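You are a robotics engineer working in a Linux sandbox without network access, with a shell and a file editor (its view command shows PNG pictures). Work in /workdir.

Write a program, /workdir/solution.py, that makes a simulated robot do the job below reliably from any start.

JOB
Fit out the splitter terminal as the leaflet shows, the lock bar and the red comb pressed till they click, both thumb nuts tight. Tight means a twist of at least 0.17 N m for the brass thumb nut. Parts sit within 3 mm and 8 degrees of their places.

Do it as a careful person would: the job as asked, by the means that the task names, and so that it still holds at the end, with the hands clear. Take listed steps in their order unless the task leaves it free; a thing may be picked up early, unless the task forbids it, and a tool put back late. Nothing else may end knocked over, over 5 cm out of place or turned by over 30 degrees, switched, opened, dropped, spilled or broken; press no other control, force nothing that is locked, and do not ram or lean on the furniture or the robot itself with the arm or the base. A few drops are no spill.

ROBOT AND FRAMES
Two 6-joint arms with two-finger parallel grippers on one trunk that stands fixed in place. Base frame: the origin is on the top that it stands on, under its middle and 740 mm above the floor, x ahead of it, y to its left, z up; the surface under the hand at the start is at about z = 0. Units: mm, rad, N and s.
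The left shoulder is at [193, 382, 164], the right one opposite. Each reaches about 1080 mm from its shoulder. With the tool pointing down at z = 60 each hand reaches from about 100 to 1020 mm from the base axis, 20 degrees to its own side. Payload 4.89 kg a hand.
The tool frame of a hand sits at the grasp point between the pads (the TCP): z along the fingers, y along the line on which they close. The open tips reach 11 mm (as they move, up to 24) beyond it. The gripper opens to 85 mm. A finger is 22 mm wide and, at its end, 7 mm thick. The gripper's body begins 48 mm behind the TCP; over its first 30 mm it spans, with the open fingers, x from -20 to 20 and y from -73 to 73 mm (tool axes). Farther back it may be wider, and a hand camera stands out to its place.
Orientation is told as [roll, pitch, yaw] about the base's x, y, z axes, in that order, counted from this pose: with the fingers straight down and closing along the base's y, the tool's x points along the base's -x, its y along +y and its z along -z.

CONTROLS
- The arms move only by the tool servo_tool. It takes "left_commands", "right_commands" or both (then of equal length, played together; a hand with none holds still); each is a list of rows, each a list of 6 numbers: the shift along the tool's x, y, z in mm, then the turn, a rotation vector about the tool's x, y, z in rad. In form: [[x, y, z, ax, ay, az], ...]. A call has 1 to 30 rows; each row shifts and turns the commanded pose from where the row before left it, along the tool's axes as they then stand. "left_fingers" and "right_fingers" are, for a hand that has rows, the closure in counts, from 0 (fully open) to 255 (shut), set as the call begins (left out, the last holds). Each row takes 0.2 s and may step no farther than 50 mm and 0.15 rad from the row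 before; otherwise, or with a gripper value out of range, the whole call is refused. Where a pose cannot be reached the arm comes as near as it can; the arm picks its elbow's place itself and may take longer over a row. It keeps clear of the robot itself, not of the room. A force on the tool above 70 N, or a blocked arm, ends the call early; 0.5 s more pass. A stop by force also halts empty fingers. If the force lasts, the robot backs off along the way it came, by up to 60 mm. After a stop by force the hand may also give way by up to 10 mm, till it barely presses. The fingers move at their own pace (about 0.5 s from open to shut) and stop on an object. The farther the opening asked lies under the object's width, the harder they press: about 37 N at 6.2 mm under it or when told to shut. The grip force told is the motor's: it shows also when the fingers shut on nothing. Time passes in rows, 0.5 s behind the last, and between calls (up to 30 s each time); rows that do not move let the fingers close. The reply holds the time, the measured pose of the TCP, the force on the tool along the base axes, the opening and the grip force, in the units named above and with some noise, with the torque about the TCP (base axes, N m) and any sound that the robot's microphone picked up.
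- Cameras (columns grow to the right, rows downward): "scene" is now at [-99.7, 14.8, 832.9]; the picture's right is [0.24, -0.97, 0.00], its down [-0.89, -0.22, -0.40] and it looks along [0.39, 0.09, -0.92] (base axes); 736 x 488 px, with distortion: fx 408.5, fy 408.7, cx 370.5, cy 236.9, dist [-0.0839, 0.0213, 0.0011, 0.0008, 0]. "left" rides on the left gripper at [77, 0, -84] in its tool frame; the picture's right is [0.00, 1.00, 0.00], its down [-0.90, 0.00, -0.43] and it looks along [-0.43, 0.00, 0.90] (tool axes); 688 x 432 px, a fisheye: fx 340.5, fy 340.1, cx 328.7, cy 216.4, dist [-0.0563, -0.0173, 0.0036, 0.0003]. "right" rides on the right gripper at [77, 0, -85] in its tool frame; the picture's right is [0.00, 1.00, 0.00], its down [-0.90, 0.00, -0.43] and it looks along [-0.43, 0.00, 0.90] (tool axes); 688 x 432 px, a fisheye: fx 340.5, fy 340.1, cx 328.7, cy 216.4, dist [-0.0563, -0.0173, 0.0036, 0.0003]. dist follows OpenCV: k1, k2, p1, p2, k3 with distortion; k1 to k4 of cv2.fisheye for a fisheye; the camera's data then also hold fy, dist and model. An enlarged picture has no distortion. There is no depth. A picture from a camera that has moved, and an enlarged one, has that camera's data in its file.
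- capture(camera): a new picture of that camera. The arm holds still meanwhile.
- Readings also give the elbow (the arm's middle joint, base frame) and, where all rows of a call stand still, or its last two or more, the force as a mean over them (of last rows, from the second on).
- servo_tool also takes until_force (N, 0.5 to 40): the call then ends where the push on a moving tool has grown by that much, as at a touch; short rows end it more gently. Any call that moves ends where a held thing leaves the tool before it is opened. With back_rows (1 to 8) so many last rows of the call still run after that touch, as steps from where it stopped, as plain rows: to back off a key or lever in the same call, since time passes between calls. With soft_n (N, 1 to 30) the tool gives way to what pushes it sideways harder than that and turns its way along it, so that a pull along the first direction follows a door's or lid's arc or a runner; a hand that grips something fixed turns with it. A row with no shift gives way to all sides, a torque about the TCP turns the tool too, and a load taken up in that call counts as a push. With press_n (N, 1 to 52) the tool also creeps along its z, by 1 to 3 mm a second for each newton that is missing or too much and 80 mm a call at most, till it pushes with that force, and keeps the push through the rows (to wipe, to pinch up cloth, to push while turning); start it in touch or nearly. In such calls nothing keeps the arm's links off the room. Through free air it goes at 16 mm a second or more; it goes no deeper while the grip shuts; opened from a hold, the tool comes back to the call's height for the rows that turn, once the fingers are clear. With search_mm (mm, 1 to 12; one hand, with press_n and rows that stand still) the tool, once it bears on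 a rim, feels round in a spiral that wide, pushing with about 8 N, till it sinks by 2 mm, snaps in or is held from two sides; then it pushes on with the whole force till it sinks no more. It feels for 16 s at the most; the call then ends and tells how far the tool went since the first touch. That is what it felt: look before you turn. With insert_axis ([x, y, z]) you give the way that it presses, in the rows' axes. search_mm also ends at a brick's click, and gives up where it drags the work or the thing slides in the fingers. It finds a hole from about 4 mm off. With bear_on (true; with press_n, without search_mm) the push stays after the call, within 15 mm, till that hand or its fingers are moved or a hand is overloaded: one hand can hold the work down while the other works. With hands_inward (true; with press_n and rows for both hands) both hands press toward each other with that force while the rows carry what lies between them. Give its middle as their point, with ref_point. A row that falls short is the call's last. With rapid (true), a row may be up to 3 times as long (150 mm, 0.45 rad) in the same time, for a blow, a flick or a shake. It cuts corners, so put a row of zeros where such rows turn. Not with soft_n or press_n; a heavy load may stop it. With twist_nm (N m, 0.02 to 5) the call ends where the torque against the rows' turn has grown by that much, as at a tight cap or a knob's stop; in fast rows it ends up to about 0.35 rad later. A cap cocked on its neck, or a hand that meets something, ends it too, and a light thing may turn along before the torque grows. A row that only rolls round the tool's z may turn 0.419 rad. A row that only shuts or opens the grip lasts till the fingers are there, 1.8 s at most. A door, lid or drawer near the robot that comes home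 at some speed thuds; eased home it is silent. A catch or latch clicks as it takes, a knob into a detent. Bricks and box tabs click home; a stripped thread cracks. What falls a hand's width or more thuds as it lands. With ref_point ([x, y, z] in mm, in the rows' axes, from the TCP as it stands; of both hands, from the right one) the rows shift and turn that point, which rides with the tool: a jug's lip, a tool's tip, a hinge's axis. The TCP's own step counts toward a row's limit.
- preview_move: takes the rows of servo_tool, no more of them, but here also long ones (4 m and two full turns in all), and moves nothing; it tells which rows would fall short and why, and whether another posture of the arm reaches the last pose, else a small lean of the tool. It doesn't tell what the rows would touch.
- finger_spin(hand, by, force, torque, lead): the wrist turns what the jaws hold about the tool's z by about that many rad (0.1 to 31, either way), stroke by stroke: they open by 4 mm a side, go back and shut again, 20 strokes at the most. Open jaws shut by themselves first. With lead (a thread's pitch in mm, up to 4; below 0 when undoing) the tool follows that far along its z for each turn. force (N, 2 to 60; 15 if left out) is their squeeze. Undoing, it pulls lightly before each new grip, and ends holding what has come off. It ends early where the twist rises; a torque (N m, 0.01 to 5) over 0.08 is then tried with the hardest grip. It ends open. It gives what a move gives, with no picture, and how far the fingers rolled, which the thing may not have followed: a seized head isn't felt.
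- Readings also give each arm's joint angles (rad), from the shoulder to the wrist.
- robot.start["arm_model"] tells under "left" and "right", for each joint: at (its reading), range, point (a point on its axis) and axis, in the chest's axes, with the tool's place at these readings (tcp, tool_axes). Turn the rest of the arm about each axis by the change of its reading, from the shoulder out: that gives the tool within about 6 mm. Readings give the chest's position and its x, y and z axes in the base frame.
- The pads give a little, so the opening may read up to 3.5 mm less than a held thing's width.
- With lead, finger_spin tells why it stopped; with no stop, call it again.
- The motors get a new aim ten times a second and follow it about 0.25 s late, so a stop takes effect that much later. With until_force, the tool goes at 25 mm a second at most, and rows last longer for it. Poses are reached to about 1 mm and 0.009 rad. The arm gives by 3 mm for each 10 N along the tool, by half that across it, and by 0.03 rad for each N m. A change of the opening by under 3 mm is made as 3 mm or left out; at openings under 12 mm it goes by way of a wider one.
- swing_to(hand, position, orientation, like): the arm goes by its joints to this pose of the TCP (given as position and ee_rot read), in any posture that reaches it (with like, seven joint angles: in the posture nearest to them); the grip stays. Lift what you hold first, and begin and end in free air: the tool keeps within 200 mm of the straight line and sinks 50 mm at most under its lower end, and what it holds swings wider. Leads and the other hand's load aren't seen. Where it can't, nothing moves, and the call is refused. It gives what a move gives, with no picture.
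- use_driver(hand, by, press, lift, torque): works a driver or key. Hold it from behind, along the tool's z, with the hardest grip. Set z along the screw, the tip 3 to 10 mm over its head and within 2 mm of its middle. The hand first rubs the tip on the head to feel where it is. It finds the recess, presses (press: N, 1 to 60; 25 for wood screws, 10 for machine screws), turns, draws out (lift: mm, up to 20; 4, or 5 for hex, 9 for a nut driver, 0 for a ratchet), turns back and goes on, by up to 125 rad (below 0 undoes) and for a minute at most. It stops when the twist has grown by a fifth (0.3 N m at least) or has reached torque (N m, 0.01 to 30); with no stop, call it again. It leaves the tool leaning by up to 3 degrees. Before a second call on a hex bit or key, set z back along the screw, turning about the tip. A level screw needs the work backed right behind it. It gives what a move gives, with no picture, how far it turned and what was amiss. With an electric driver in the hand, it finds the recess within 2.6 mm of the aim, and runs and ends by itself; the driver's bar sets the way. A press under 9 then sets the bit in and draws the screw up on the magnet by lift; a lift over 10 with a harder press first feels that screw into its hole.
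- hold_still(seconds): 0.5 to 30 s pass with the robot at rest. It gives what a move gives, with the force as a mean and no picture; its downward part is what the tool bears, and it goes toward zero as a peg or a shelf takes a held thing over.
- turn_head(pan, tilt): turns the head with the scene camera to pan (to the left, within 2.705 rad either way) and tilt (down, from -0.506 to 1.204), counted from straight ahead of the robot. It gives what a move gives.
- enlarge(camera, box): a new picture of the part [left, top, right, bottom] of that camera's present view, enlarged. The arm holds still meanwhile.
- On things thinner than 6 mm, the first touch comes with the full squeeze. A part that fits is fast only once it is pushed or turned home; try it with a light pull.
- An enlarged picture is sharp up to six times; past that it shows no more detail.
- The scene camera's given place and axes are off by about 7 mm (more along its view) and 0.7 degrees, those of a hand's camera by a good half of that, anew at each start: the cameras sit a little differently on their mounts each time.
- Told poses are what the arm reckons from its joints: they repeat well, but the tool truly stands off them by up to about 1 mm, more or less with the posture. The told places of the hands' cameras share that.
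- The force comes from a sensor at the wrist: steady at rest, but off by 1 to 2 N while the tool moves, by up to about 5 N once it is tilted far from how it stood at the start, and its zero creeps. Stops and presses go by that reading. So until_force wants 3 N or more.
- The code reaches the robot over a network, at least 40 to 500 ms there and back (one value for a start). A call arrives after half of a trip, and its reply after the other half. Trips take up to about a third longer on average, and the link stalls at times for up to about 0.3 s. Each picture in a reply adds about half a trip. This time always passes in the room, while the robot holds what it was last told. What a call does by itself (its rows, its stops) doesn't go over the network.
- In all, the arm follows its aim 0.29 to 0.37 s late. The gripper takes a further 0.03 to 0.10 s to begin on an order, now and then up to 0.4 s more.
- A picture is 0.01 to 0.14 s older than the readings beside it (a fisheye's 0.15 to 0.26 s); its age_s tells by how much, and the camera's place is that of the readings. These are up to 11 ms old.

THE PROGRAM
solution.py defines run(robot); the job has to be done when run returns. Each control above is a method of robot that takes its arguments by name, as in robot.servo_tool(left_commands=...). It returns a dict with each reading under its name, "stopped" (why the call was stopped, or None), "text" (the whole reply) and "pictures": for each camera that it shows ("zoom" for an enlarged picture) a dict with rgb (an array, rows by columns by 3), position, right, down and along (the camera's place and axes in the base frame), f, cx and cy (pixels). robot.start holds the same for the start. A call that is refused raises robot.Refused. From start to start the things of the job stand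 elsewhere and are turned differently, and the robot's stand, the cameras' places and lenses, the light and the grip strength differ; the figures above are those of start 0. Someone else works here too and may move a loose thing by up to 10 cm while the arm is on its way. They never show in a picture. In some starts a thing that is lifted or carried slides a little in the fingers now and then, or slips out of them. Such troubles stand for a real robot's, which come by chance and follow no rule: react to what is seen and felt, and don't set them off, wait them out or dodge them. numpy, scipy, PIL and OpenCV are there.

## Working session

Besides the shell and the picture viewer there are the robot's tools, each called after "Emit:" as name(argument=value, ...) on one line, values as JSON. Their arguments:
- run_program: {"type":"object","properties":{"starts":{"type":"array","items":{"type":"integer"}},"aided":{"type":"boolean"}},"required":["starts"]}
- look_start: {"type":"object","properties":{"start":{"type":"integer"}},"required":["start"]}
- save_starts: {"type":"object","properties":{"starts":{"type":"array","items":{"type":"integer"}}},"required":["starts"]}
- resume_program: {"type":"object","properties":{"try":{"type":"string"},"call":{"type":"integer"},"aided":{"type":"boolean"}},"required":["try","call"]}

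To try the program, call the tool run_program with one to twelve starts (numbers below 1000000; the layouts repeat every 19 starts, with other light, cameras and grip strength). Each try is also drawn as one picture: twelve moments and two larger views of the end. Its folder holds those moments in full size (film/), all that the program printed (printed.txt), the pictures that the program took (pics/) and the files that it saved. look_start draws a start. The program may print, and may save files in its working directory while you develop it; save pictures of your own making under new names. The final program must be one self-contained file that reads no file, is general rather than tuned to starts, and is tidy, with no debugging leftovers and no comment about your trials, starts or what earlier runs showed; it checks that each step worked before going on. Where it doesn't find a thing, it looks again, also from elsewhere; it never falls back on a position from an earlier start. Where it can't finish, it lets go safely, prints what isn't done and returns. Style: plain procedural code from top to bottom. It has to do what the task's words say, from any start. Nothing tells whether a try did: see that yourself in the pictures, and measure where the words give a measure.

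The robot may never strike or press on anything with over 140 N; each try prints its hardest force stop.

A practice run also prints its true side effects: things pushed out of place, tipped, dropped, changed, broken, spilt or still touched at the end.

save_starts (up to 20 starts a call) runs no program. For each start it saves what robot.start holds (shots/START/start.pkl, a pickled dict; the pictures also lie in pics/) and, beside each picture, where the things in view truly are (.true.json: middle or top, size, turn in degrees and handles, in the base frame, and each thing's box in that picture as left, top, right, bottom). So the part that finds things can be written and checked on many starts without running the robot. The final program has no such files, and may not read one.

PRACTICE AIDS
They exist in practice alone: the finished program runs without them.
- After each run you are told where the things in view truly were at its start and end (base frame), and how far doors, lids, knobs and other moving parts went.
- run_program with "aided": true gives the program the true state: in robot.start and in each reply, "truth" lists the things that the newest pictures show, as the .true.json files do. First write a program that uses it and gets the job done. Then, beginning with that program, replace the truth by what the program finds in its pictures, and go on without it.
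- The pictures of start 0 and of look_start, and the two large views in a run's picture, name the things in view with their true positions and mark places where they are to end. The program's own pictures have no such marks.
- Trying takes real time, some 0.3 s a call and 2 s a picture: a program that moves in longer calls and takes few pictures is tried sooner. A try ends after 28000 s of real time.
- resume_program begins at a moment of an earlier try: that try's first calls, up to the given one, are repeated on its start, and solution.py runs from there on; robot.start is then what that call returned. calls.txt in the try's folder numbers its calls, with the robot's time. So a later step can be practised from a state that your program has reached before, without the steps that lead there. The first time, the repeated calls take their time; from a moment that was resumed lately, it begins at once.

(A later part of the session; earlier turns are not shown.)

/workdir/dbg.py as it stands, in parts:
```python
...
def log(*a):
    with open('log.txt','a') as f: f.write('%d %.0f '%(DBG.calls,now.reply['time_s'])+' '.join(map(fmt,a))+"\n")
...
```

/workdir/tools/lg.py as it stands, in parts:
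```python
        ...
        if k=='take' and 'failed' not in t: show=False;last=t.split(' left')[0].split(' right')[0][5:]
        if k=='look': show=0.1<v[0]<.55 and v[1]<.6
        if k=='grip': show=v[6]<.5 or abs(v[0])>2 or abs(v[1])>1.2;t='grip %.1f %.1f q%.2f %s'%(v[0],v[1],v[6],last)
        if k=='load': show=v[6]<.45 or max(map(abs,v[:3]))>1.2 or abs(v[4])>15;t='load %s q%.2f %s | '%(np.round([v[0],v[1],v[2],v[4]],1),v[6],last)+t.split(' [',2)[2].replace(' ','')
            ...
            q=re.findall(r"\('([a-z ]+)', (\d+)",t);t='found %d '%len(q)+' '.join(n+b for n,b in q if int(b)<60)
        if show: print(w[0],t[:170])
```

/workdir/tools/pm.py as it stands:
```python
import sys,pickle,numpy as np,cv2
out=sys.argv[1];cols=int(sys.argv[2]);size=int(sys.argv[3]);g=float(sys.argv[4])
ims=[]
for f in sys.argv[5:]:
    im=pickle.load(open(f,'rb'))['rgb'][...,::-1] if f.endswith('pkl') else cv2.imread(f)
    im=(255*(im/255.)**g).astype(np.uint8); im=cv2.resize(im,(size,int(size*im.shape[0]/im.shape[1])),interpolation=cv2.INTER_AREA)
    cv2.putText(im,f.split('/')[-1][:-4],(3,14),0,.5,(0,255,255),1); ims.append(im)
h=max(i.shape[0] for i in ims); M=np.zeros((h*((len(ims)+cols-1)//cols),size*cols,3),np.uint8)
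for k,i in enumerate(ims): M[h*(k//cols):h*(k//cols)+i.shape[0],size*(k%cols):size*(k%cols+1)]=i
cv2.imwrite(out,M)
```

Emit:
run_program(starts=[29,30,31,32,33,34,35,36,37,25])

```text
start 29: the program ran to its end; ended at 1002 s after 496 calls; force stops 0; side effects: none; picture: runs/027_start29/film.png
truly, at the start (base frame, mm): black splitter block middle [378.0, 349.0, 7.0], turned -78.0 degrees; green duplex adapter middle [463.0, 217.0, 5.0], turned 33.0 degrees; green duplex adapter middle [253.0, 164.0, 5.0], turned -91.0 degrees; green duplex adapter middle [330.0, 77.0, 5.0], turned 96.0 degrees; green duplex adapter middle [295.0, 270.0, 5.0], turned -17.0 degrees; blue duplex adapter middle [360.0, 146.0, 5.0], turned 177.0 degrees; blue duplex adapter middle [186.0, 297.0, 5.0], turned 21.0 degrees; routing drum middle [144.0, 187.0, 10.0], turned -59.0 degrees; cable grommet middle [387.0, 84.0, 8.0], turned 25.0 degrees; tray spacer middle [181.0, -322.0, 9.0], turned -108.0 degrees; routing drum middle [222.0, 81.0, 10.0], turned 91.0 degrees; cable grommet middle [524.0, 161.0, 8.0], turned -141.0 degrees; tray spacer middle [244.0, -434.0, 9.0], turned -125.0 degrees; cream splice cassette middle [399.0, -614.0, 6.0], turned 177.0 degrees; clear cassette cover middle [121.0, -163.0, 8.0], turned 39.0 degrees; orange lock bar middle [444.0, 9.0, 5.0], turned -81.0 degrees
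truly, at the end (base frame, mm): black splitter block middle [335.0, -120.0, 11.0], turned -90.0 degrees; green duplex adapter middle [252.0, -141.0, 19.0], turned -90.0 degrees; green duplex adapter middle [252.0, -99.0, 19.0], turned -90.0 degrees; green duplex adapter middle [252.0, -15.0, 19.0], turned -89.0 degrees; green duplex adapter middle [252.0, -57.0, 19.0], turned -90.0 degrees; blue duplex adapter middle [252.0, -183.0, 19.0], turned 90.0 degrees; blue duplex adapter middle [252.0, -225.0, 19.0], turned 90.0 degrees; routing drum middle [335.0, -225.0, 14.0], turned 99.0 degrees; cable grommet middle [398.0, -75.0, 22.0], turned 90.0 degrees; tray spacer middle [335.0, -178.0, 13.0], turned -42.0 degrees; routing drum middle [335.0, -15.0, 14.0], turned 69.0 degrees; cable grommet middle [398.0, -165.0, 22.0], turned -90.0 degrees; cream splice cassette middle [335.0, -120.0, 27.0], turned 90.0 degrees; clear cassette cover middle [335.0, -121.0, 41.0], turned 90.0 degrees; orange lock bar middle [252.0, -120.0, 29.0], turned -90.0 degrees; brass thumb nut middle [355.0, -343.0, 9.0], turned -47.0 degrees
FAILED 16 cover

start 30: the program ran to its end; ended at 827 s after 370 calls; force stops 0; side effects: none; picture: runs/027_start30/film.png
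truly, at the start (base frame, mm): black splitter block middle [439.0, 132.0, 7.0], turned -21.0 degrees; green duplex adapter middle [186.0, 112.0, 5.0], turned -151.0 degrees; green duplex adapter middle [261.0, 278.0, 5.0], turned -8.0 degrees; green duplex adapter middle [206.0, 257.0, 5.0], turned -168.0 degrees; green duplex adapter middle [418.0, 282.0, 5.0], turned -121.0 degrees; blue duplex adapter middle [142.0, 277.0, 5.0], turned 97.0 degrees; blue duplex adapter middle [259.0, 140.0, 5.0], turned -161.0 degrees; routing drum middle [505.0, 222.0, 10.0], turned 148.0 degrees; cable grommet middle [332.0, 370.0, 8.0], turned 58.0 degrees; tray spacer middle [128.0, -81.0, 9.0], turned -168.0 degrees; routing drum middle [109.0, 50.0, 10.0], turned -17.0 degrees; cable grommet middle [323.0, 118.0, 8.0], turned 72.0 degrees; tray spacer middle [186.0, -211.0, 9.0], turned 73.0 degrees; cream splice cassette middle [308.0, -335.0, 6.0], turned 156.0 degrees; clear cassette cover middle [276.0, -517.0, 8.0], turned 7.0 degrees; orange lock bar middle [444.0, -113.0, 5.0], turned -84.0 degrees
truly, at the end (base frame, mm): black splitter block middle [335.0, -70.0, 11.0], turned -90.0 degrees; green duplex adapter middle [252.0, 35.0, 19.0], turned 90.0 degrees; green duplex adapter middle [252.0, -49.0, 19.0], turned -90.0 degrees; green duplex adapter middle [252.0, -91.0, 19.0], turned 90.0 degrees; green duplex adapter middle [252.0, -7.0, 19.0], turned -90.0 degrees; blue duplex adapter middle [252.0, -175.0, 19.0], turned 90.0 degrees; blue duplex adapter middle [252.0, -133.0, 19.0], turned 90.0 degrees; routing drum middle [335.0, 34.0, 14.0], turned -32.0 degrees; cable grommet middle [398.0, -25.0, 22.0], turned 90.0 degrees; tray spacer middle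 [335.0, -12.0, 13.0], turned -155.0 degrees; routing drum middle [335.0, -175.0, 14.0], turned 73.0 degrees; cable grommet middle [399.0, -115.0, 22.0], turned -90.0 degrees; tray spacer middle [335.0, -128.0, 13.0], turned 159.0 degrees; cream splice cassette middle [335.0, -70.0, 28.0], turned 90.0 degrees; clear cassette cover middle [276.0, -517.0, 8.0], turned 7.0 degrees; orange lock bar middle [252.0, -70.0, 29.0], turned -90.0 degrees
FAILED 15 comb

start 31: the program ran to its end; ended at 446 s after 259 calls; force stops 0; side effects: none; picture: runs/027_start31/film.png
truly, at the start (base frame, mm): black splitter block middle [284.0, 386.0, 7.0], turned -139.0 degrees; green duplex adapter middle [81.0, 237.0, 5.0], turned 16.0 degrees; green duplex adapter middle [365.0, 355.0, 5.0], turned 55.0 degrees; green duplex adapter middle [343.0, 113.0, 5.0], turned -111.0 degrees; green duplex adapter middle [620.0, 167.0, 5.0], turned 21.0 degrees; blue duplex adapter middle [313.0, 171.0, 5.0], turned -173.0 degrees; blue duplex adapter middle [119.0, -31.0, 5.0], turned 32.0 degrees; routing drum middle [433.0, 131.0, 10.0], turned 120.0 degrees; cable grommet middle [586.0, 269.0, 8.0], turned 116.0 degrees; tray spacer middle [353.0, -423.0, 9.0], turned 8.0 degrees; routing drum middle [232.0, 224.0, 10.0], turned -84.0 degrees; cable grommet middle [137.0, 321.0, 8.0], turned -79.0 degrees; tray spacer middle [119.0, -270.0, 9.0], turned 166.0 degrees; cream splice cassette middle [251.0, -407.0, 6.0], turned -92.0 degrees; clear cassette cover middle [381.0, -618.0, 8.0], turned -51.0 degrees; orange lock bar middle [432.0, -105.0, 5.0], turned -93.0 degrees
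truly, at the end (base frame, mm): black splitter block middle [284.0, 386.0, 7.0], turned -139.0 degrees; green duplex adapter middle [252.0, -141.0, 19.0], turned -90.0 degrees; green duplex adapter middle [252.0, -57.0, 19.0], turned 90.0 degrees; green duplex adapter middle [252.0, -15.0, 19.0], turned -90.0 degrees; green duplex adapter middle [252.0, -100.0, 19.0], turned 90.0 degrees; blue duplex adapter middle [252.0, -183.0, 19.0], turned 90.0 degrees; blue duplex adapter middle [252.0, -225.0, 19.0], turned 90.0 degrees; routing drum middle [433.0, 131.0, 10.0], turned 120.0 degrees; cable grommet middle [399.0, -76.0, 22.0], turned -90.0 degrees; tray spacer middle [353.0, -423.0, 9.0], turned 8.0 degrees; routing drum middle [232.0, 224.0, 10.0], turned -84.0 degrees; cable grommet middle [274.0, 58.0, 7.0], turned 130.0 degrees; tray spacer middle [119.0, -270.0, 9.0], turned 166.0 degrees; cream splice cassette middle [251.0, -407.0, 6.0], turned -92.0 degrees; clear cassette cover middle [381.0, -618.0, 8.0], turned -51.0 degrees; orange lock bar middle [252.0, -120.0, 29.0], turned -90.0 degrees
FAILED 8 grommet

start 32: the program ran to its end; ended at 1163 s after 476 calls; force stops 0; side effects: none; picture: runs/027_start32/film.png
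truly, at the start (base frame, mm): black splitter block middle [190.0, 322.0, 7.0], turned 93.0 degrees; green duplex adapter middle [388.0, 107.0, 5.0], turned 7.0 degrees; green duplex adapter middle [242.0, 100.0, 5.0], turned -138.0 degrees; green duplex adapter middle [457.0, 392.0, 5.0], turned -88.0 degrees; green duplex adapter middle [233.0, 209.0, 5.0], turned -66.0 degrees; blue duplex adapter middle [161.0, -109.0, 5.0], turned -157.0 degrees; blue duplex adapter middle [85.0, 72.0, 5.0], turned -36.0 degrees; routing drum middle [589.0, 190.0, 10.0], turned 122.0 degrees; cable grommet middle [301.0, 151.0, 8.0], turned -166.0 degrees; tray spacer middle [472.0, -513.0, 9.0], turned -49.0 degrees; routing drum middle [144.0, -26.0, 10.0], turned -149.0 degrees; cable grommet middle [162.0, 105.0, 8.0], turned 159.0 degrees; tray spacer middle [319.0, -655.0, 9.0], turned 4.0 degrees; cream splice cassette middle [241.0, -510.0, 6.0], turned 169.0 degrees; clear cassette cover middle [434.0, -442.0, 8.0], turned -13.0 degrees; orange lock bar middle [453.0, -121.0, 5.0], turned -101.0 degrees
truly, at the end (base frame, mm): black splitter block middle [335.0, -120.0, 11.0], turned 90.0 degrees; green duplex adapter middle [252.0, -100.0, 19.0], turned 90.0 degrees; green duplex adapter middle [252.0, -58.0, 19.0], turned -90.0 degrees; green duplex adapter middle [252.0, -141.0, 19.0], turned 90.0 degrees; green duplex adapter middle [252.0, -15.0, 19.0], turned -90.0 degrees; blue duplex adapter middle [252.0, -183.0, 19.0], turned 90.0 degrees; blue duplex adapter middle [252.0, -225.0, 19.0], turned -90.0 degrees; routing drum middle [335.0, -16.0, 14.0], turned -104.0 degrees; cable grommet middle [399.0, -75.0, 22.0], turned -90.0 degrees; tray spacer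 middle [335.0, -178.0, 13.0], turned 156.0 degrees; routing drum middle [335.0, -225.0, 14.0], turned -81.0 degrees; cable grommet middle [399.0, -165.0, 22.0], turned -90.0 degrees; cream splice cassette middle [335.0, -120.0, 27.0], turned 90.0 degrees; clear cassette cover middle [335.0, -120.0, 40.0], turned 90.0 degrees; orange lock bar middle [252.0, -120.0, 29.0], turned -90.0 degrees; brass thumb nut middle [335.0, -178.0, 45.0], turned 50.0 degrees
DONE

start 33: the program ran to its end; ended at 1255 s after 455 calls; force stops 0; side effects: none; picture: runs/027_start33/film.png
truly, at the start (base frame, mm): black splitter block middle [429.0, 298.0, 7.0], turned 115.0 degrees; green duplex adapter middle [338.0, 360.0, 5.0], turned 83.0 degrees; green duplex adapter middle [267.0, 392.0, 5.0], turned -161.0 degrees; green duplex adapter middle [322.0, 421.0, 5.0], turned 75.0 degrees; green duplex adapter middle [168.0, 117.0, 5.0], turned 80.0 degrees; blue duplex adapter middle [337.0, 280.0, 5.0], turned 54.0 degrees; blue duplex adapter middle [146.0, 197.0, 5.0], turned -8.0 degrees; routing drum middle [547.0, 403.0, 10.0], turned -22.0 degrees; cable grommet middle [160.0, 345.0, 8.0], turned -123.0 degrees; tray spacer middle [281.0, -316.0, 9.0], turned -105.0 degrees; routing drum middle [435.0, 571.0, 10.0], turned -103.0 degrees; cable grommet middle [203.0, 409.0, 8.0], turned 44.0 degrees; tray spacer middle [199.0, -50.0, 9.0], turned -49.0 degrees; cream splice cassette middle [153.0, -276.0, 6.0], turned 97.0 degrees; clear cassette cover middle [335.0, -184.0, 8.0], turned -68.0 degrees; orange lock bar middle [467.0, 27.0, 5.0], turned -92.0 degrees
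truly, at the end (base frame, mm): black splitter block middle [335.0, 80.0, 11.0], turned 90.0 degrees; green duplex adapter middle [252.0, 185.0, 19.0], turned 90.0 degrees; green duplex adapter middle [252.0, 59.0, 19.0], turned -90.0 degrees; green duplex adapter middle [252.0, 101.0, 19.0], turned -90.0 degrees; green duplex adapter middle [252.0, 143.0, 19.0], turned -90.0 degrees; blue duplex adapter middle [252.0, 17.0, 19.0], turned -90.0 degrees; blue duplex adapter middle [252.0, -25.0, 19.0], turned 90.0 degrees; routing drum middle [335.0, 184.0, 14.0], turned 23.0 degrees; cable grommet middle [399.0, 35.0, 22.0], turned -90.0 degrees; routing drum middle [335.0, -25.0, 14.0], turned 167.0 degrees; cable grommet middle [398.0, 125.0, 22.0], turned -90.0 degrees; tray spacer middle [336.0, 138.0, 13.0], turned -139.0 degrees; cream splice cassette middle [335.0, 79.0, 27.0], turned 90.0 degrees; clear cassette cover middle [335.0, 80.0, 40.0], turned -90.0 degrees; orange lock bar middle [252.0, 80.0, 29.0], turned -90.0 degrees; brass thumb nut middle [335.0, 22.0, 45.0], turned 49.0 degrees
DONE

start 34: the program ran to its end; ended at 652 s after 361 calls; force stops 0; side effects: none; picture: runs/027_start34/film.png
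truly, at the start (base frame, mm): black splitter block middle [150.0, 162.0, 7.0], turned 117.0 degrees; green duplex adapter middle [254.0, 270.0, 5.0], turned 89.0 degrees; green duplex adapter middle [154.0, 56.0, 5.0], turned -151.0 degrees; green duplex adapter middle [488.0, 305.0, 5.0], turned 162.0 degrees; green duplex adapter middle [278.0, 168.0, 5.0], turned -73.0 degrees; blue duplex adapter middle [354.0, 136.0, 5.0], turned -4.0 degrees; blue duplex adapter middle [370.0, 190.0, 5.0], turned 119.0 degrees; routing drum middle [484.0, 197.0, 10.0], turned -170.0 degrees; cable grommet middle [296.0, 357.0, 8.0], turned -41.0 degrees; tray spacer middle [139.0, -93.0, 9.0], turned 48.0 degrees; routing drum middle [389.0, 368.0, 10.0], turned -127.0 degrees; cable grommet middle [404.0, 115.0, 8.0], turned 2.0 degrees; tray spacer middle [417.0, -490.0, 9.0], turned -75.0 degrees; cream splice cassette middle [229.0, -360.0, 6.0], turned 75.0 degrees; clear cassette cover middle [356.0, -344.0, 8.0], turned -88.0 degrees; orange lock bar middle [454.0, -35.0, 5.0], turned -90.0 degrees
truly, at the end (base frame, mm): black splitter block middle [335.0, -70.0, 11.0], turned 90.0 degrees; green duplex adapter middle [252.0, -49.0, 19.0], turned 90.0 degrees; green duplex adapter middle [252.0, -7.0, 19.0], turned 90.0 degrees; green duplex adapter middle [252.0, -91.0, 19.0], turned 90.0 degrees; green duplex adapter middle [252.0, 35.0, 19.0], turned -90.0 degrees; blue duplex adapter middle [252.0, -175.0, 19.0], turned -90.0 degrees; blue duplex adapter middle [252.0, -133.0, 19.0], turned -90.0 degrees; routing drum middle [335.0, -175.0, 14.0], turned 167.0 degrees; cable grommet middle [398.0, -25.0, 22.0], turned -90.0 degrees; tray spacer middle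 [335.0, -12.0, 13.0], turned 69.0 degrees; routing drum middle [335.0, 34.0, 14.0], turned -37.0 degrees; cable grommet middle [398.0, -115.0, 22.0], turned 90.0 degrees; cream splice cassette middle [335.0, -70.0, 28.0], turned 90.0 degrees; clear cassette cover middle [356.0, -344.0, 8.0], turned -88.0 degrees; orange lock bar middle [252.0, -70.0, 29.0], turned -90.0 degrees; brass thumb nut middle [158.0, -142.0, 9.0], turned -36.0 degrees
FAILED 15 comb

start 35: the program ran to its end; ended at 505 s after 247 calls; force stops 0; side effects: none; picture: runs/027_start35/film.png
truly, at the start (base frame, mm): black splitter block middle [346.0, 282.0, 7.0], turned -128.0 degrees; green duplex adapter middle [237.0, 80.0, 5.0], turned 76.0 degrees; green duplex adapter middle [424.0, 173.0, 5.0], turned -122.0 degrees; green duplex adapter middle [451.0, 7.0, 5.0], turned 32.0 degrees; green duplex adapter middle [279.0, 395.0, 5.0], turned -71.0 degrees; blue duplex adapter middle [97.0, -44.0, 5.0], turned -155.0 degrees; blue duplex adapter middle [652.0, 190.0, 5.0], turned -69.0 degrees; routing drum middle [348.0, 169.0, 10.0], turned -42.0 degrees; tray spacer middle [568.0, -440.0, 9.0], turned -12.0 degrees; routing drum middle [115.0, 142.0, 10.0], turned -140.0 degrees; cable grommet middle [362.0, 390.0, 8.0], turned 31.0 degrees; tray spacer middle [239.0, -564.0, 9.0], turned 31.0 degrees; cream splice cassette middle [214.0, -368.0, 6.0], turned -105.0 degrees; clear cassette cover middle [322.0, -385.0, 8.0], turned -97.0 degrees; orange lock bar middle [433.0, -195.0, 5.0], turned -96.0 degrees; brass thumb nut middle [395.0, -389.0, 9.0], turned 92.0 degrees
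truly, at the end (base frame, mm): black splitter block middle [346.0, 282.0, 7.0], turned -128.0 degrees; green duplex adapter middle [252.0, -15.0, 19.0], turned 90.0 degrees; green duplex adapter middle [252.0, -57.0, 19.0], turned -90.0 degrees; green duplex adapter middle [252.0, -141.0, 19.0], turned -90.0 degrees; green duplex adapter middle [252.0, -99.0, 19.0], turned 90.0 degrees; blue duplex adapter middle [252.0, -225.0, 19.0], turned -90.0 degrees; blue duplex adapter middle [252.0, -183.0, 19.0], turned -90.0 degrees; routing drum middle [348.0, 169.0, 10.0], turned -42.0 degrees; cable grommet middle [75.0, 24.0, 8.0], turned 125.0 degrees; tray spacer middle [568.0, -440.0, 9.0], turned -12.0 degrees; routing drum middle [115.0, 142.0, 10.0], turned -140.0 degrees; cable grommet middle [399.0, -75.0, 22.0], turned -90.0 degrees; tray spacer middle [239.0, -564.0, 9.0], turned 31.0 degrees; cream splice cassette middle [214.0, -368.0, 6.0], turned -105.0 degrees; clear cassette cover middle [322.0, -385.0, 8.0], turned -97.0 degrees; orange lock bar middle [252.0, -120.0, 29.0], turned -90.0 degrees
FAILED 8 grommet

start 36: the program ran to its end; ended at 606 s after 358 calls; force stops 1, the hardest at 214 N; side effects: none; picture: runs/027_start36/film.png
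truly, at the start (base frame, mm): black splitter block middle [303.0, 231.0, 7.0], turned -146.0 degrees; green duplex adapter middle [457.0, 365.0, 5.0], turned -6.0 degrees; green duplex adapter middle [340.0, 342.0, 5.0], turned 1.0 degrees; green duplex adapter middle [187.0, 379.0, 5.0], turned 72.0 degrees; green duplex adapter middle [83.0, 162.0, 5.0], turned -179.0 degrees; blue duplex adapter middle [280.0, 484.0, 5.0], turned 1.0 degrees; blue duplex adapter middle [174.0, 76.0, 5.0], turned -138.0 degrees; routing drum middle [112.0, 286.0, 10.0], turned 90.0 degrees; cable grommet middle [430.0, 314.0, 8.0], turned -3.0 degrees; tray spacer middle [432.0, 73.0, 9.0], turned -152.0 degrees; routing drum middle [631.0, 284.0, 10.0], turned 108.0 degrees; cable grommet middle [404.0, 192.0, 8.0], turned 122.0 degrees; tray spacer middle [213.0, -368.0, 9.0], turned -72.0 degrees; cream splice cassette middle [61.0, -211.0, 6.0], turned -159.0 degrees; clear cassette cover middle [278.0, -291.0, 8.0], turned -84.0 degrees; orange lock bar middle [427.0, -94.0, 5.0], turned -96.0 degrees
truly, at the end (base frame, mm): black splitter block middle [335.0, -20.0, 11.0], turned -90.0 degrees; green duplex adapter middle [252.0, 43.0, 19.0], turned 90.0 degrees; green duplex adapter middle [252.0, 85.0, 19.0], turned -90.0 degrees; green duplex adapter middle [252.0, -41.0, 19.0], turned -90.0 degrees; green duplex adapter middle [252.0, 1.0, 19.0], turned 90.0 degrees; blue duplex adapter middle [252.0, -125.0, 19.0], turned 90.0 degrees; blue duplex adapter middle [252.0, -83.0, 19.0], turned -90.0 degrees; routing drum middle [335.0, -126.0, 14.0], turned -158.0 degrees; cable grommet middle [399.0, -65.0, 22.0], turned -90.0 degrees; tray spacer middle [335.0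, 38.0, 13.0], turned -69.0 degrees; routing drum middle [335.0, 84.0, 14.0], turned 175.0 degrees; cable grommet middle [398.0, 25.0, 22.0], turned -90.0 degrees; tray spacer middle [170.0, -402.0, 9.0], turned -67.0 degrees; cream splice cassette middle [61.0, -211.0, 6.0], turned -159.0 degrees; clear cassette cover middle [278.0, -291.0, 8.0], turned -84.0 degrees; orange lock bar middle [252.0, -20.0, 29.0], turned -90.0 degrees
FAILED 13 spacer

start 37: the program ran to its end; ended at 268 s after 155 calls; force stops 0; side effects: none; picture: runs/027_start37/film.png
truly, at the start (base frame, mm): black splitter block middle [257.0, 135.0, 7.0], turned -171.0 degrees; green duplex adapter middle [146.0, 64.0, 5.0], turned -21.0 degrees; green duplex adapter middle [440.0, 288.0, 5.0], turned 138.0 degrees; green duplex adapter middle [373.0, 143.0, 5.0], turned -20.0 degrees; green duplex adapter middle [226.0, 410.0, 5.0], turned -40.0 degrees; blue duplex adapter middle [534.0, 159.0, 5.0], turned 170.0 degrees; blue duplex adapter middle [137.0, -63.0, 5.0], turned -124.0 degrees; routing drum middle [526.0, 267.0, 10.0], turned 156.0 degrees; cable grommet middle [226.0, 60.0, 8.0], turned 64.0 degrees; tray spacer middle [464.0, -400.0, 9.0], turned -160.0 degrees; routing drum middle [301.0, 282.0, 10.0], turned 51.0 degrees; cable grommet middle [431.0, 381.0, 8.0], turned -141.0 degrees; tray spacer middle [194.0, -357.0, 9.0], turned 77.0 degrees; cream splice cassette middle [229.0, -528.0, 6.0], turned 35.0 degrees; clear cassette cover middle [331.0, -369.0, 8.0], turned -92.0 degrees; orange lock bar middle [411.0, -129.0, 5.0], turned -89.0 degrees
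truly, at the end (base frame, mm): black splitter block middle [257.0, 135.0, 7.0], turned -171.0 degrees; green duplex adapter middle [252.0, -100.0, 19.0], turned 90.0 degrees; green duplex adapter middle [252.0, -58.0, 19.0], turned -90.0 degrees; green duplex adapter middle [252.0, -16.0, 19.0], turned 90.0 degrees; green duplex adapter middle [252.0, -141.0, 19.0], turned 90.0 degrees; blue duplex adapter middle [252.0, -225.0, 19.0], turned 90.0 degrees; blue duplex adapter middle [252.0, -183.0, 19.0], turned 90.0 degrees; routing drum middle [526.0, 267.0, 10.0], turned 156.0 degrees; cable grommet middle [226.0, 60.0, 8.0], turned 64.0 degrees; tray spacer middle [464.0, -400.0, 9.0], turned -160.0 degrees; routing drum middle [301.0, 282.0, 10.0], turned 51.0 degrees; cable grommet middle [431.0, 381.0, 8.0], turned -141.0 degrees; tray spacer middle [194.0, -357.0, 9.0], turned 77.0 degrees; cream splice cassette middle [229.0, -528.0, 6.0], turned 35.0 degrees; clear cassette cover middle [331.0, -369.0, 8.0], turned -92.0 degrees; orange lock bar middle [411.0, -129.0, 5.0], turned -89.0 degrees
FAILED 6 lock bar

start 25: the program ran to its end; ended at 1169 s after 454 calls; force stops 0; side effects: none; picture: runs/027_start25/film.png
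truly, at the start (base frame, mm): black splitter block middle [522.0, 395.0, 7.0], turned -156.0 degrees; green duplex adapter middle [430.0, 425.0, 5.0], turned -67.0 degrees; green duplex adapter middle [283.0, 467.0, 5.0], turned 27.0 degrees; green duplex adapter middle [108.0, 285.0, 5.0], turned -2.0 degrees; green duplex adapter middle [162.0, 85.0, 5.0], turned 174.0 degrees; blue duplex adapter middle [413.0, 543.0, 5.0], turned 13.0 degrees; blue duplex adapter middle [211.0, 248.0, 5.0], turned 114.0 degrees; routing drum middle [570.0, 310.0, 10.0], turned 98.0 degrees; cable grommet middle [290.0, 218.0, 8.0], turned 60.0 degrees; tray spacer middle [166.0, -118.0, 9.0], turned -132.0 degrees; routing drum middle [358.0, 345.0, 10.0], turned 113.0 degrees; cable grommet middle [466.0, 244.0, 8.0], turned 176.0 degrees; tray spacer middle [113.0, 25.0, 9.0], turned -179.0 degrees; cream splice cassette middle [313.0, -225.0, 6.0], turned -109.0 degrees; clear cassette cover middle [410.0, -379.0, 8.0], turned 9.0 degrees; orange lock bar middle [448.0, -70.0, 5.0], turned -92.0 degrees
truly, at the end (base frame, mm): black splitter block middle [335.0, 29.0, 11.0], turned -90.0 degrees; green duplex adapter middle [252.0, 93.0, 19.0], turned -90.0 degrees; green duplex adapter middle [252.0, 51.0, 19.0], turned -90.0 degrees; green duplex adapter middle [252.0, 9.0, 19.0], turned 90.0 degrees; green duplex adapter middle [252.0, 134.0, 19.0], turned 90.0 degrees; blue duplex adapter middle [252.0, -33.0, 19.0], turned -90.0 degrees; blue duplex adapter middle [252.0, -75.0, 19.0], turned -90.0 degrees; routing drum middle [336.0, 134.0, 14.0], turned -60.0 degrees; cable grommet middle [399.0, 74.0, 22.0], turned 90.0 degrees; tray spacer middle [335.0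, 88.0, 13.0], turned 139.0 degrees; routing drum middle [335.0, -75.0, 14.0], turned -158.0 degrees; cable grommet middle [398.0, -15.0, 22.0], turned 90.0 degrees; tray spacer middle [335.0, -28.0, 13.0], turned -67.0 degrees; cream splice cassette middle [335.0, 30.0, 28.0], turned -90.0 degrees; clear cassette cover middle [335.0, 30.0, 41.0], turned 90.0 degrees; orange lock bar middle [252.0, 30.0, 29.0], turned -90.0 degrees
DONE
```

```bash
cd /workdir; sed -i "s/show=v\[6\]<.5 or abs(v\[0\])>2 or/show=v[6]<.26 or abs(v[0])>2 or/; s/if k=='look': show=0.1<v\[0\]<.55 and v\[1\]<.6/if k=='look': show=0.1<v[0]<.38 and v[1]<.6/; s/if show: print(w\[0\],t\[:170\])/if k=='STOP' and 'sank' in t: show=False\n        if show: print(w[0],t.replace('; the commanded pose is now the measured one','').replace('stopped in ','').replace(' hand): ',') ')[:150])/" tools/lg.py; python tools/lg.py 027
```

```text
== 027_start25 454 1169 CHE
38 found 19 
109 take failed green adapter 15.50 40.70 None
175 insert blue adapter miss [-0.26 0.27 -3.08] short 9.55 [-0.5 -1.1 0.6]
179 insert blue adapter miss [-0.25 -0.33 -2.81] short 9.60 [-0.5 -1.1 0.9]
180 search -0.20 [0.36 -1.15] row 3 (right) it sank and bears again, or is held from two sides
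358 insert cassette miss [0.47 0.37 1.01] short 11.23 [-1.3 -0.4 1.9]
442 insert thumb nut miss [-0.08 -0.38 -0.79] short 16.96 [-0.1 1.3 1. ]
446 insert thumb nut miss [-0.14 0.6 -0.46] short 16.73 [0.3 0.4 1. ]
447 search 4.43 [0.38 -1.65] row 3 (left) it sank and bears again, or is held from two sides
== 027_start29 496 1002 FAI
38 by edges {'drum', 'splitter'}
38 found 19 cover56
321 take failed spacer 0.40 8.60 None
326 not there spacer [181.15 -322.07]
412 load [-1.4 -0.7 -0.  -0. ] q0.57 cover | -0.2,-0.0,-0.1,0.25][-0.1,-5.0,-0.0,0.49][-1.4,-0.0,-0.0,0.57][-0.1,-5.0,0.2,0.48]
414 STOP ['row 4 (right) the held thing left the tool']
414 insert cover miss [-0.26 -0.81 1.77] short 18.63 [0.6 0.2 -1. ]
415 LEAD-IN FAILED None 4.00
425 by edges {'cover'}
496 FAILED cover
== 027_start30 370 822 FAIL
38 found 19 cover57
105 insert green adapter miss [-0.22 0.07 1.3 ] short 9.47 [-0.1 -0.4 1. ]
109 insert green adapter miss [-0.15 -0.53 3.2 ] short 9.21 [-0.4 -0.7 1.2]
110 search -0.69 [-0.02 -0.96] row 3 (right) it sank and bears again, or is held from two sides
142 STOP ['row 11 (right) the held thing left the tool']
142 LEAD-IN FAILED row 11 (right) the held thing left the tool 20.00
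227 insert grommet miss [-0.58 0.36 -2.6 ] short 11.56 [0.2 -0.2 -0.9]
307 not there spacer [351.1 -217.56]
360 STOP ['row 7 (right) the held thing left the tool']
360 LEAD-IN FAILED row 7 (right) the held thing left the tool 16.10
370 by edges {'comb'}
370 FAILED comb
== 027_start31 259 445 FAIL
38 by edges {'drum'}
38 found 19 cover59
249 STOP ['row 15 (left) the held thing left the tool']
249 LEAD-IN FAILED row 15 (left) the held thing left the tool 6.40
259 by edges {'grommet'}
259 FAILED grommet
== 027_start32 476 1163 CHE
38 found 19 cover57 comb57
69 insert green adapter miss [-0.26 -0.38 -3.01] short 8.42 [0.4 -0.3 -0.7]
224 take failed grommet -0.00 5.90 None
229 not there grommet [161.32 105.12]
291 STOP ['row 2 (right) the held thing left the tool']
== 027_start33 455 1254 CHE
38 found 19 
216 moved grommet [167. 345.6] [159.82 344.45]
348 insert cassette miss [-0.24 0.01 1.75] short 11.90 [0.1 -0.1 -0.5]
352 insert cassette miss [-0.1 0.51 1.16] short 11.74 [-0.6 0.8 -0.8]
353 search -0.56 [0.72 -0.23] row 3 (left) it sank and bears again, or is held from two sides
== 027_start34 361 652 FAIL
38 found 19 comb48
84 STOP ['row 4 (left) the held thing left the tool']
84 LEAD-IN FAILED row 4 (left) the held thing left the tool 19.30
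199 STOP ['row 7 (left) the held thing left the tool']
199 LEAD-IN FAILED row 7 (left) the held thing left the tool 6.40
361 FAILED comb
== 027_start35 247 502 FAIL
38 found 19 
79 take failed green adapter -0.30 19.10 None
85 not there green adapter [450.73 7.99]
137 insert green adapter miss [-0.42 0.15 1.35] short 9.50 [0. -0.5 0.9]
141 insert green adapter miss [-0.74 0.43 1.49] short 9.17 [0.1 -0.1 1.3]
142 search -0.53 [0.5 -0.53] row 3 (left) it sank and bears again, or is held from two sides
240 not there grommet [354.51 -267.73]
247 by edges {'grommet'}
247 FAILED grommet
== 027_start36 358 605 FAIL
38 found 19 cover57
53 insert green adapter miss [-0.11 0.59 -5.1 ] short 8.59 [-0.2 0.5 -0.1]
197 STOP ['row 6 (right) the force on the tool passed its limit at 214 N (the readings are from after the stop)']
217 insert grommet miss [0.55 0.5 -0.89] short 12.58 [-0.1 0.3 1. ]
303 insert splitter miss [-0.86 -0.38 3.56] short 4.60 [0.7 0.7 0.5]
335 take failed spacer 1.10 7.90 None
340 not there spacer [212.07 -368.25]
351 not there spacer [353.02 -165.8 ]
358 FAILED spacer
== 027_start37 155 268 FAIL
38 by edges {'lock bar'}
38 found 19 
50 load [ 0.  -0.1 -2.6  0.7] q0.91 green adapter | 0.1,-0.0,0.0,0.45][0.0,-2.6,0.7,0.91][1.7,-0.1,-0.0,0.85][-0.4,-2.8,26.1,0.91]
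155 FAILED lock bar
```

```bash
cd /workdir; awk '/^#195 /,/^#199 /' runs/027_start36/texts.txt | grep -v "^left_\|chest\|head\|moment\|grip_force\|mean f\|allow\|elbow\|joint" | cut -c1-260; grep -n "^19[0-9] \|^20[0-3] " runs/027_start36/log.txt | cut -c1-140; for s in 30 34 35 36 31; do echo $s; tail -5 runs/027_start$s/log.txt | cut -c1-120; done; ls runs/027_start36/film | head -20 | tr '\n' ' '
```

```text
#195 servo_tool {'right_commands': (9, array([0, 0, 7, 0, 0, 0]))}
time_s: 338.4
right_position: [252.1, -19.4, 61.7]
right_ee_rot: [0.003, 0.0, -1.572]
right_force: [-4.6, -2.4, 17.2]
right_gripper_width: 0.0
#196 servo_tool {'right_commands': (7, array([0, 0, 5, 0, 0, 0]))}
time_s: 340.4
right_position: [252.1, -19.3, 61.5]
right_ee_rot: [0.003, -0.005, -1.573]
right_force: [-7.5, -4.7, 31.3]
right_gripper_width: 0.0
#197 servo_tool {'right_commands': (6, array([0, 0, 4, 0, 0, 0]))}
time_s: 342.5
right_position: [252.5, -18.9, 57.8]
right_ee_rot: [0.004, 0.0, -1.572]
right_force: [-1.7, 0.7, 2.2]
right_gripper_width: 0.0
heard: snap
stops so far: 1, the hardest at 214 N
stopped in row 6 (right hand): the force on the tool passed its limit at 214 N (the readings are from after the stop); the commanded pose is now the measured one
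#198 servo_tool {'right_commands': (4, array([  0,   0, -24,   0,   0,   0]))}
time_s: 344.0
right_position: [252.4, -18.9, 81.8]
right_ee_rot: [0.004, 0.002, -1.572]
right_force: [-1.6, 0.1, -0.4]
right_gripper_width: 0.0
stops so far: 1, the hardest at 214 N
#199 servo_tool {'right_commands': (1, array([-0.91, -0.22,  5.04,  0.  , -0.  ,  0.  ]))}
73:190 330 insert lock bar miss [-0.27 0.04 -1.99] short 2.82 [-1.7 -0.1 2.1] stopped in row 8 (right hand)
74:194 336 touch 0 3.54
75:195 338 press 2.94 [-4.6 -2.4 17.2] False
76:196 340 press 2.74 [-7.5 -4.7 31.3] False
77:197 342 TEXT ['heard: snap']
78:197 342 STOP ['stopped in row 6 (right hand): the force on the tool passed its limit at 214 N (the readings are from after the stop); the
79:197 342 press -0.96 [-1.7 0.7 2.2] True
80:202 347 seat [0.06 -0.21 0.05 -0.65 -0.04 0.2 ]
81:202 347 seated [-0.96 0.27 0.27 -0.3 -2.2 2.74] 1.00
82:202 347 CHECKPOINT
30
358 808 grip [0.49 -0.01 -0.13 0.02 0.24 -2.86] 0.71
360 814 STOP ['stopped in row 7 (right hand): the held thing left the tool; the commanded pose is now the measured one']
360 814 LEAD-IN FAILED stopped in row 7 (right hand): the held thing left the tool; the commanded pose is now the measur
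370 822 by edges {'comb'}
370 822 FAILED comb
34
358 649 insert cassette miss [0.29 -0.66 2.8 ] short -0.10 [-0.9 0.2 1.9] stopped in row 20 (right hand)
361 652 seat [-0.64 -0.48 0.46 -1.73 0.4 -0.19]
361 652 seated [0.31 -0.59 -0.02 0.12 -0.56 1.3 ] 0.89
361 652 CHECKPOINT
361 652 FAILED comb
35
237 492 CHECKPOINT
240 496 look grommet 0.41 0.48
240 496 not there grommet [354.51 -267.73]
247 502 by edges {'grommet'}
247 502 FAILED grommet
36
340 583 look spacer 0.00 0.72
340 583 not there spacer [212.07 -368.25]
351 601 look spacer 0.16 0.77
351 601 not there spacer [353.02 -165.8 ]
358 605 FAILED spacer
31
247 433 grip [0.35 0.42 0.08 0.08 -0.08 -0.17] 0.44
249 439 STOP ['stopped in row 15 (left hand): the held thing left the tool; the commanded pose is now the measured one']
249 439 LEAD-IN FAILED stopped in row 15 (left hand): the held thing left the tool; the commanded pose is now the measur
259 445 by edges {'grommet'}
259 445 FAILED grommet
00_0s.png 01_29s.png 02_54s.png 03_92s.png 04_122s.png 05_158s.png 06_202s.png 07_254s.png 08_318s.png 09_397s.png 10_495s.png 11_606s.png 
```

```bash
cd /workdir; python - <<'E'
import glob,re
for d in sorted(glob.glob('runs/02[267]_*')):
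    out=''
    for l in open(d+'/log.txt'):
        t=l.split(' ',2)[2].strip();v=re.findall(r'-?\d+\.?\d*',t)
        if t.startswith('insert lock') or t.startswith('insert comb'): out+='\n   '*('comb' in t)+' %s short %s'%(t[7:11],v[3])
        if t.startswith('touch'): out+=' | T%s %s'%(v[0],v[1])
        if t.startswith('press'): out+=' P%s@%.0f%s'%(v[0],float(v[3]),'*'*('True' in t))
        if t.startswith('take lock'): out+=' grip%s'%v[2]
    print(d[5:],out[:300])
E
```

```text
022_start19  grip27.20 lock short 0.41 | T0 0.06 P-1.44@18*
    comb short 3.40 | T0 3.05 P2.65@17 P1.05@26*
022_start20  grip22.90 lock short 1.22 | T0 0.07 P-0.43@20 P-1.23@30*
    comb short 1.97 | T0 1.47 P1.07@20 P-0.13@32*
022_start21  grip32.30 lock short 1.68 | T0 0.25 P-1.35@17*
    comb short 2.20 | T0 1.56 P1.16@19 P-0.04@29*
022_start22  grip26.60 lock short 0.92 | T0 0.41 P-0.09@19 P-1.09@27*
026_start23  grip33.50 lock short 5.44 lock short 0.55 | T0 0.20 P-1.20@16*
    comb short 1.91 | T0 1.51 P1.21@19 P-0.09@27*
026_start24  grip25.20 lock short 0.77 | T0 -0.08 P-1.38@17*
    comb short 2.23 | T0 1.35 P1.05@18 P0.95@30 P-0.05@39*
026_start25 
026_start26  grip26.30 lock short 0.75 | T0 0.23 P-0.27@19 P-1.37@30*
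    comb short 1.71 | T0 1.63 P1.23@18 P-0.07@28*
026_start27  grip38.60 lock short -0.31 | T0 -0.96 P-1.26@21 P-1.46@36 P-1.46@44 | T110 -0.99 P-1.29@19 P-1.49@32 P-1.49@40 | T-110 -1.23 P-1.53@22 P-1.73@37 P-1.73@46 | T0 -1.26 P-1.56@24 P-1.66@38 P-1.76@50
026_start28  grip31.30 lock short 0.97 | T0 -0.05 P-0.55@21 P-1.55@31*
    comb short 1.67 | T0 1.28 P0.78@20 P-0.02@31*
027_start25  grip26.70 lock short 0.80 | T0 -0.01 P-1.31@16*
    comb short 1.67 | T0 1.33 P0.93@18 P-0.27@28*
027_start29  grip26.70 lock short 1.55 | T0 1.06 P0.56@16 P0.36@26 P-0.64@35*
    comb short 1.72 | T0 1.17 P0.77@19 P-0.03@30*
027_start30  grip28.30 lock short 0.20 | T0 0.28 P-0.12@20 P-1.12@31*
027_start31  grip33.60 lock short 0.58 | T0 0.48 P-0.12@20 P-1.12@29*
027_start32  grip26.30 lock short 0.62 | T0 0.25 P-0.25@21 P-1.25@32*
    comb short 1.78 | T0 1.46 P1.06@20 P-0.04@31*
027_start33  grip24.10 lock short 0.20 | T0 0.64 P-0.86@17*
    comb short 2.02 | T0 1.18 P0.88@16 P0.48@27 P-0.62@35*
027_start34  grip33.90 lock short 0.97 | T0 0.08 P-1.52@18*
027_start35  grip28.60 lock short 1.23 | T0 -0.18 P-0.68@20 P-1.58@29*
027_start36  grip26.60 lock short 2.82 | T0 3.54 P2.94@17 P2.74@31 P-0.96@2*
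027_start37 
```

```bash
cd /workdir; grep "insert\|seated" runs/027_start36/log.txt | head -16 | cut -c1-110; grep -B4 "^190 " runs/027_start36/log.txt | cut -c1-150; awk '/^#188 /,/^#195 /' runs/027_start36/texts.txt | grep  "^#\|right_pos\|right_ee\|right_force\|right_mom\|right_gripper_w" | cut -c1-120 | paste - - - - - - | sed 's/right_//g' | cut -c1-260; rm -f v/*; python tools/pm.py v/a.png 2 800 .7 runs/027_start36/d188_load.jpg runs/027_start36/d202_seated.jpg
```

```text
53 96 insert green adapter miss [-0.11 0.59 -5.1 ] short 8.59 [-0.2 0.5 -0.1] stopped in row 6 (left hand)
57 101 insert green adapter miss [-0.27 -0.32 -4.19] short 0.35 [-1. 1.3 6.8] None
60 104 seated [-0.28 -0.08 0.4 0.81 -1.76 -1.97] 0.94
74 127 insert green adapter miss [-0.23 0.4 3.43] short -0.17 [-1.3 1.6 8.6] None
77 130 seated [-0.31 -0.54 0.58 0.64 0.13 -0.42] 0.90
92 160 insert green adapter miss [0.25 0.19 -0.93] short 0.10 [-2.8 1.9 8. ] None
95 163 seated [-0.27 -0.48 0.53 0.41 -0.48 -2.96] 0.90
123 218 insert green adapter miss [0.17 -0.77 1.41] short 0.06 [-0.9 0.4 6.3] None
126 220 seated [0.33 0.3 0.47 0.83 0.91 0.43] 0.93
140 242 insert blue adapter miss [0.4 -0.35 1.36] short -0.01 [-0.4 0.6 6. ] None
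143 245 seated [-0.06 -0.17 0.41 0.89 0.03 1.76] 0.95
172 300 insert blue adapter miss [0.26 -0.38 0.03] short -0.35 [-1.4 -1.4 6.6] None
175 303 seated [0.01 -0.5 0.02 1.17 -1.94 2.32] 0.92
190 330 insert lock bar miss [-0.27 0.04 -1.99] short 2.82 [-1.7 -0.1 2.1] stopped in row 8 (right hand)
202 347 seated [-0.96 0.27 0.27 -0.3 -2.2 2.74] 1.00
217 377 insert grommet miss [0.55 0.5 -0.89] short 12.58 [-0.1 0.3 1. ] stopped in row 7 (left hand)
183 320 take lock bar right True short -0.30 width 12.00 26.60 [-1.7 0.1 0.5]
184 320 grip [0.2 -0.05 -0.02 0.02 0.27 0.69] 0.89
188 326 load [0.16 -0.11 0.02 0.04 -0.07 0.63] 0.89 [0.2, 0.0, -0.1, 0.89] [0.0, 3.7, -0.8, 0.89] [0.2, 0.1, -0.2, 0.89] [0.3, 1.1, -30.6, 0.9]
188 326 seat [-0.35 0.73 0. -0.12 0.22 -1.43]
190 330 insert lock bar miss [-0.27 0.04 -1.99] short 2.82 [-1.7 -0.1 2.1] stopped in row 8 (right hand)
#188 enlarge {'camera': 'right', 'box': [187, 0, 484, 432]}	#189 servo_tool {'commands': (3, array([ 0.97, -1.01,  4.  , -0.  , -0.01,  0.01]))}	position: [251.9, 28.9, 63.2]	ee_rot: [0.005, -0.003, -1.579]	force: [-1.0, 0.5, -0.7]	moment: [-0.07, -0.15, 0.04]
gripper_width: 12.0	#190 servo_tool {'commands': (8, array([ 0.04, -0.07, 15.  ,  0.  , -0.  ,  0.  ])), 'until_force': 10}	position: [252.1, 28.8, 54.6]	ee_rot: [0.005, -0.007, -1.579]	force: [-1.7, -0.1, 2.1]	moment: [-0.15, -0.13, 0.05]
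gripper_width: 12.0	#191 servo_tool {'commands': (1, array([0, 0, 0, 0, 0, 0])), 'fingers': 196}	position: [252.1, 28.9, 54.6]	ee_rot: [0.005, -0.007, -1.579]	force: [-1.5, 0.4, 0.1]	moment: [-0.04, -0.19, 0.04]
gripper_width: 19.9	#192 servo_tool {'commands': (2, array([ -0.35,   0.25, -50.  ,  -0.  ,  -0.  ,  -0.  ]))}	position: [252.0, 28.8, 104.4]	ee_rot: [0.005, -0.005, -1.58]	force: [-1.5, 0.6, -0.6]	moment: [-0.09, -0.18, 0.03]
gripper_width: 19.9	#193 servo_tool {'commands': (5, array([-48.5 ,   0.46,  27.8 ,   0.01,   0.01,  -0.01])), 'fingers': 255}	position: [252.2, -19.5, 77.2]	ee_rot: [-0.005, -0.003, -1.573]	force: [-1.2, -0.2, -0.1]	moment: [0.03, -0.16, 0.02]
gripper_width: 0.0	#194 servo_tool {'commands': (8, array([-0.26,  0.06, 21.44, -0.  ,  0.  ,  0.  ])), 'until_force': 5}	position: [252.0, -19.5, 62.3]	ee_rot: [0.003, 0.005, -1.573]	force: [-1.5, 0.3, 1.4]	moment: [-0.03, -0.21, 0.03]
gripper_width: 0.0	#195 servo_tool {'commands': (9, array([0, 0, 7, 0, 0, 0]))}				
```

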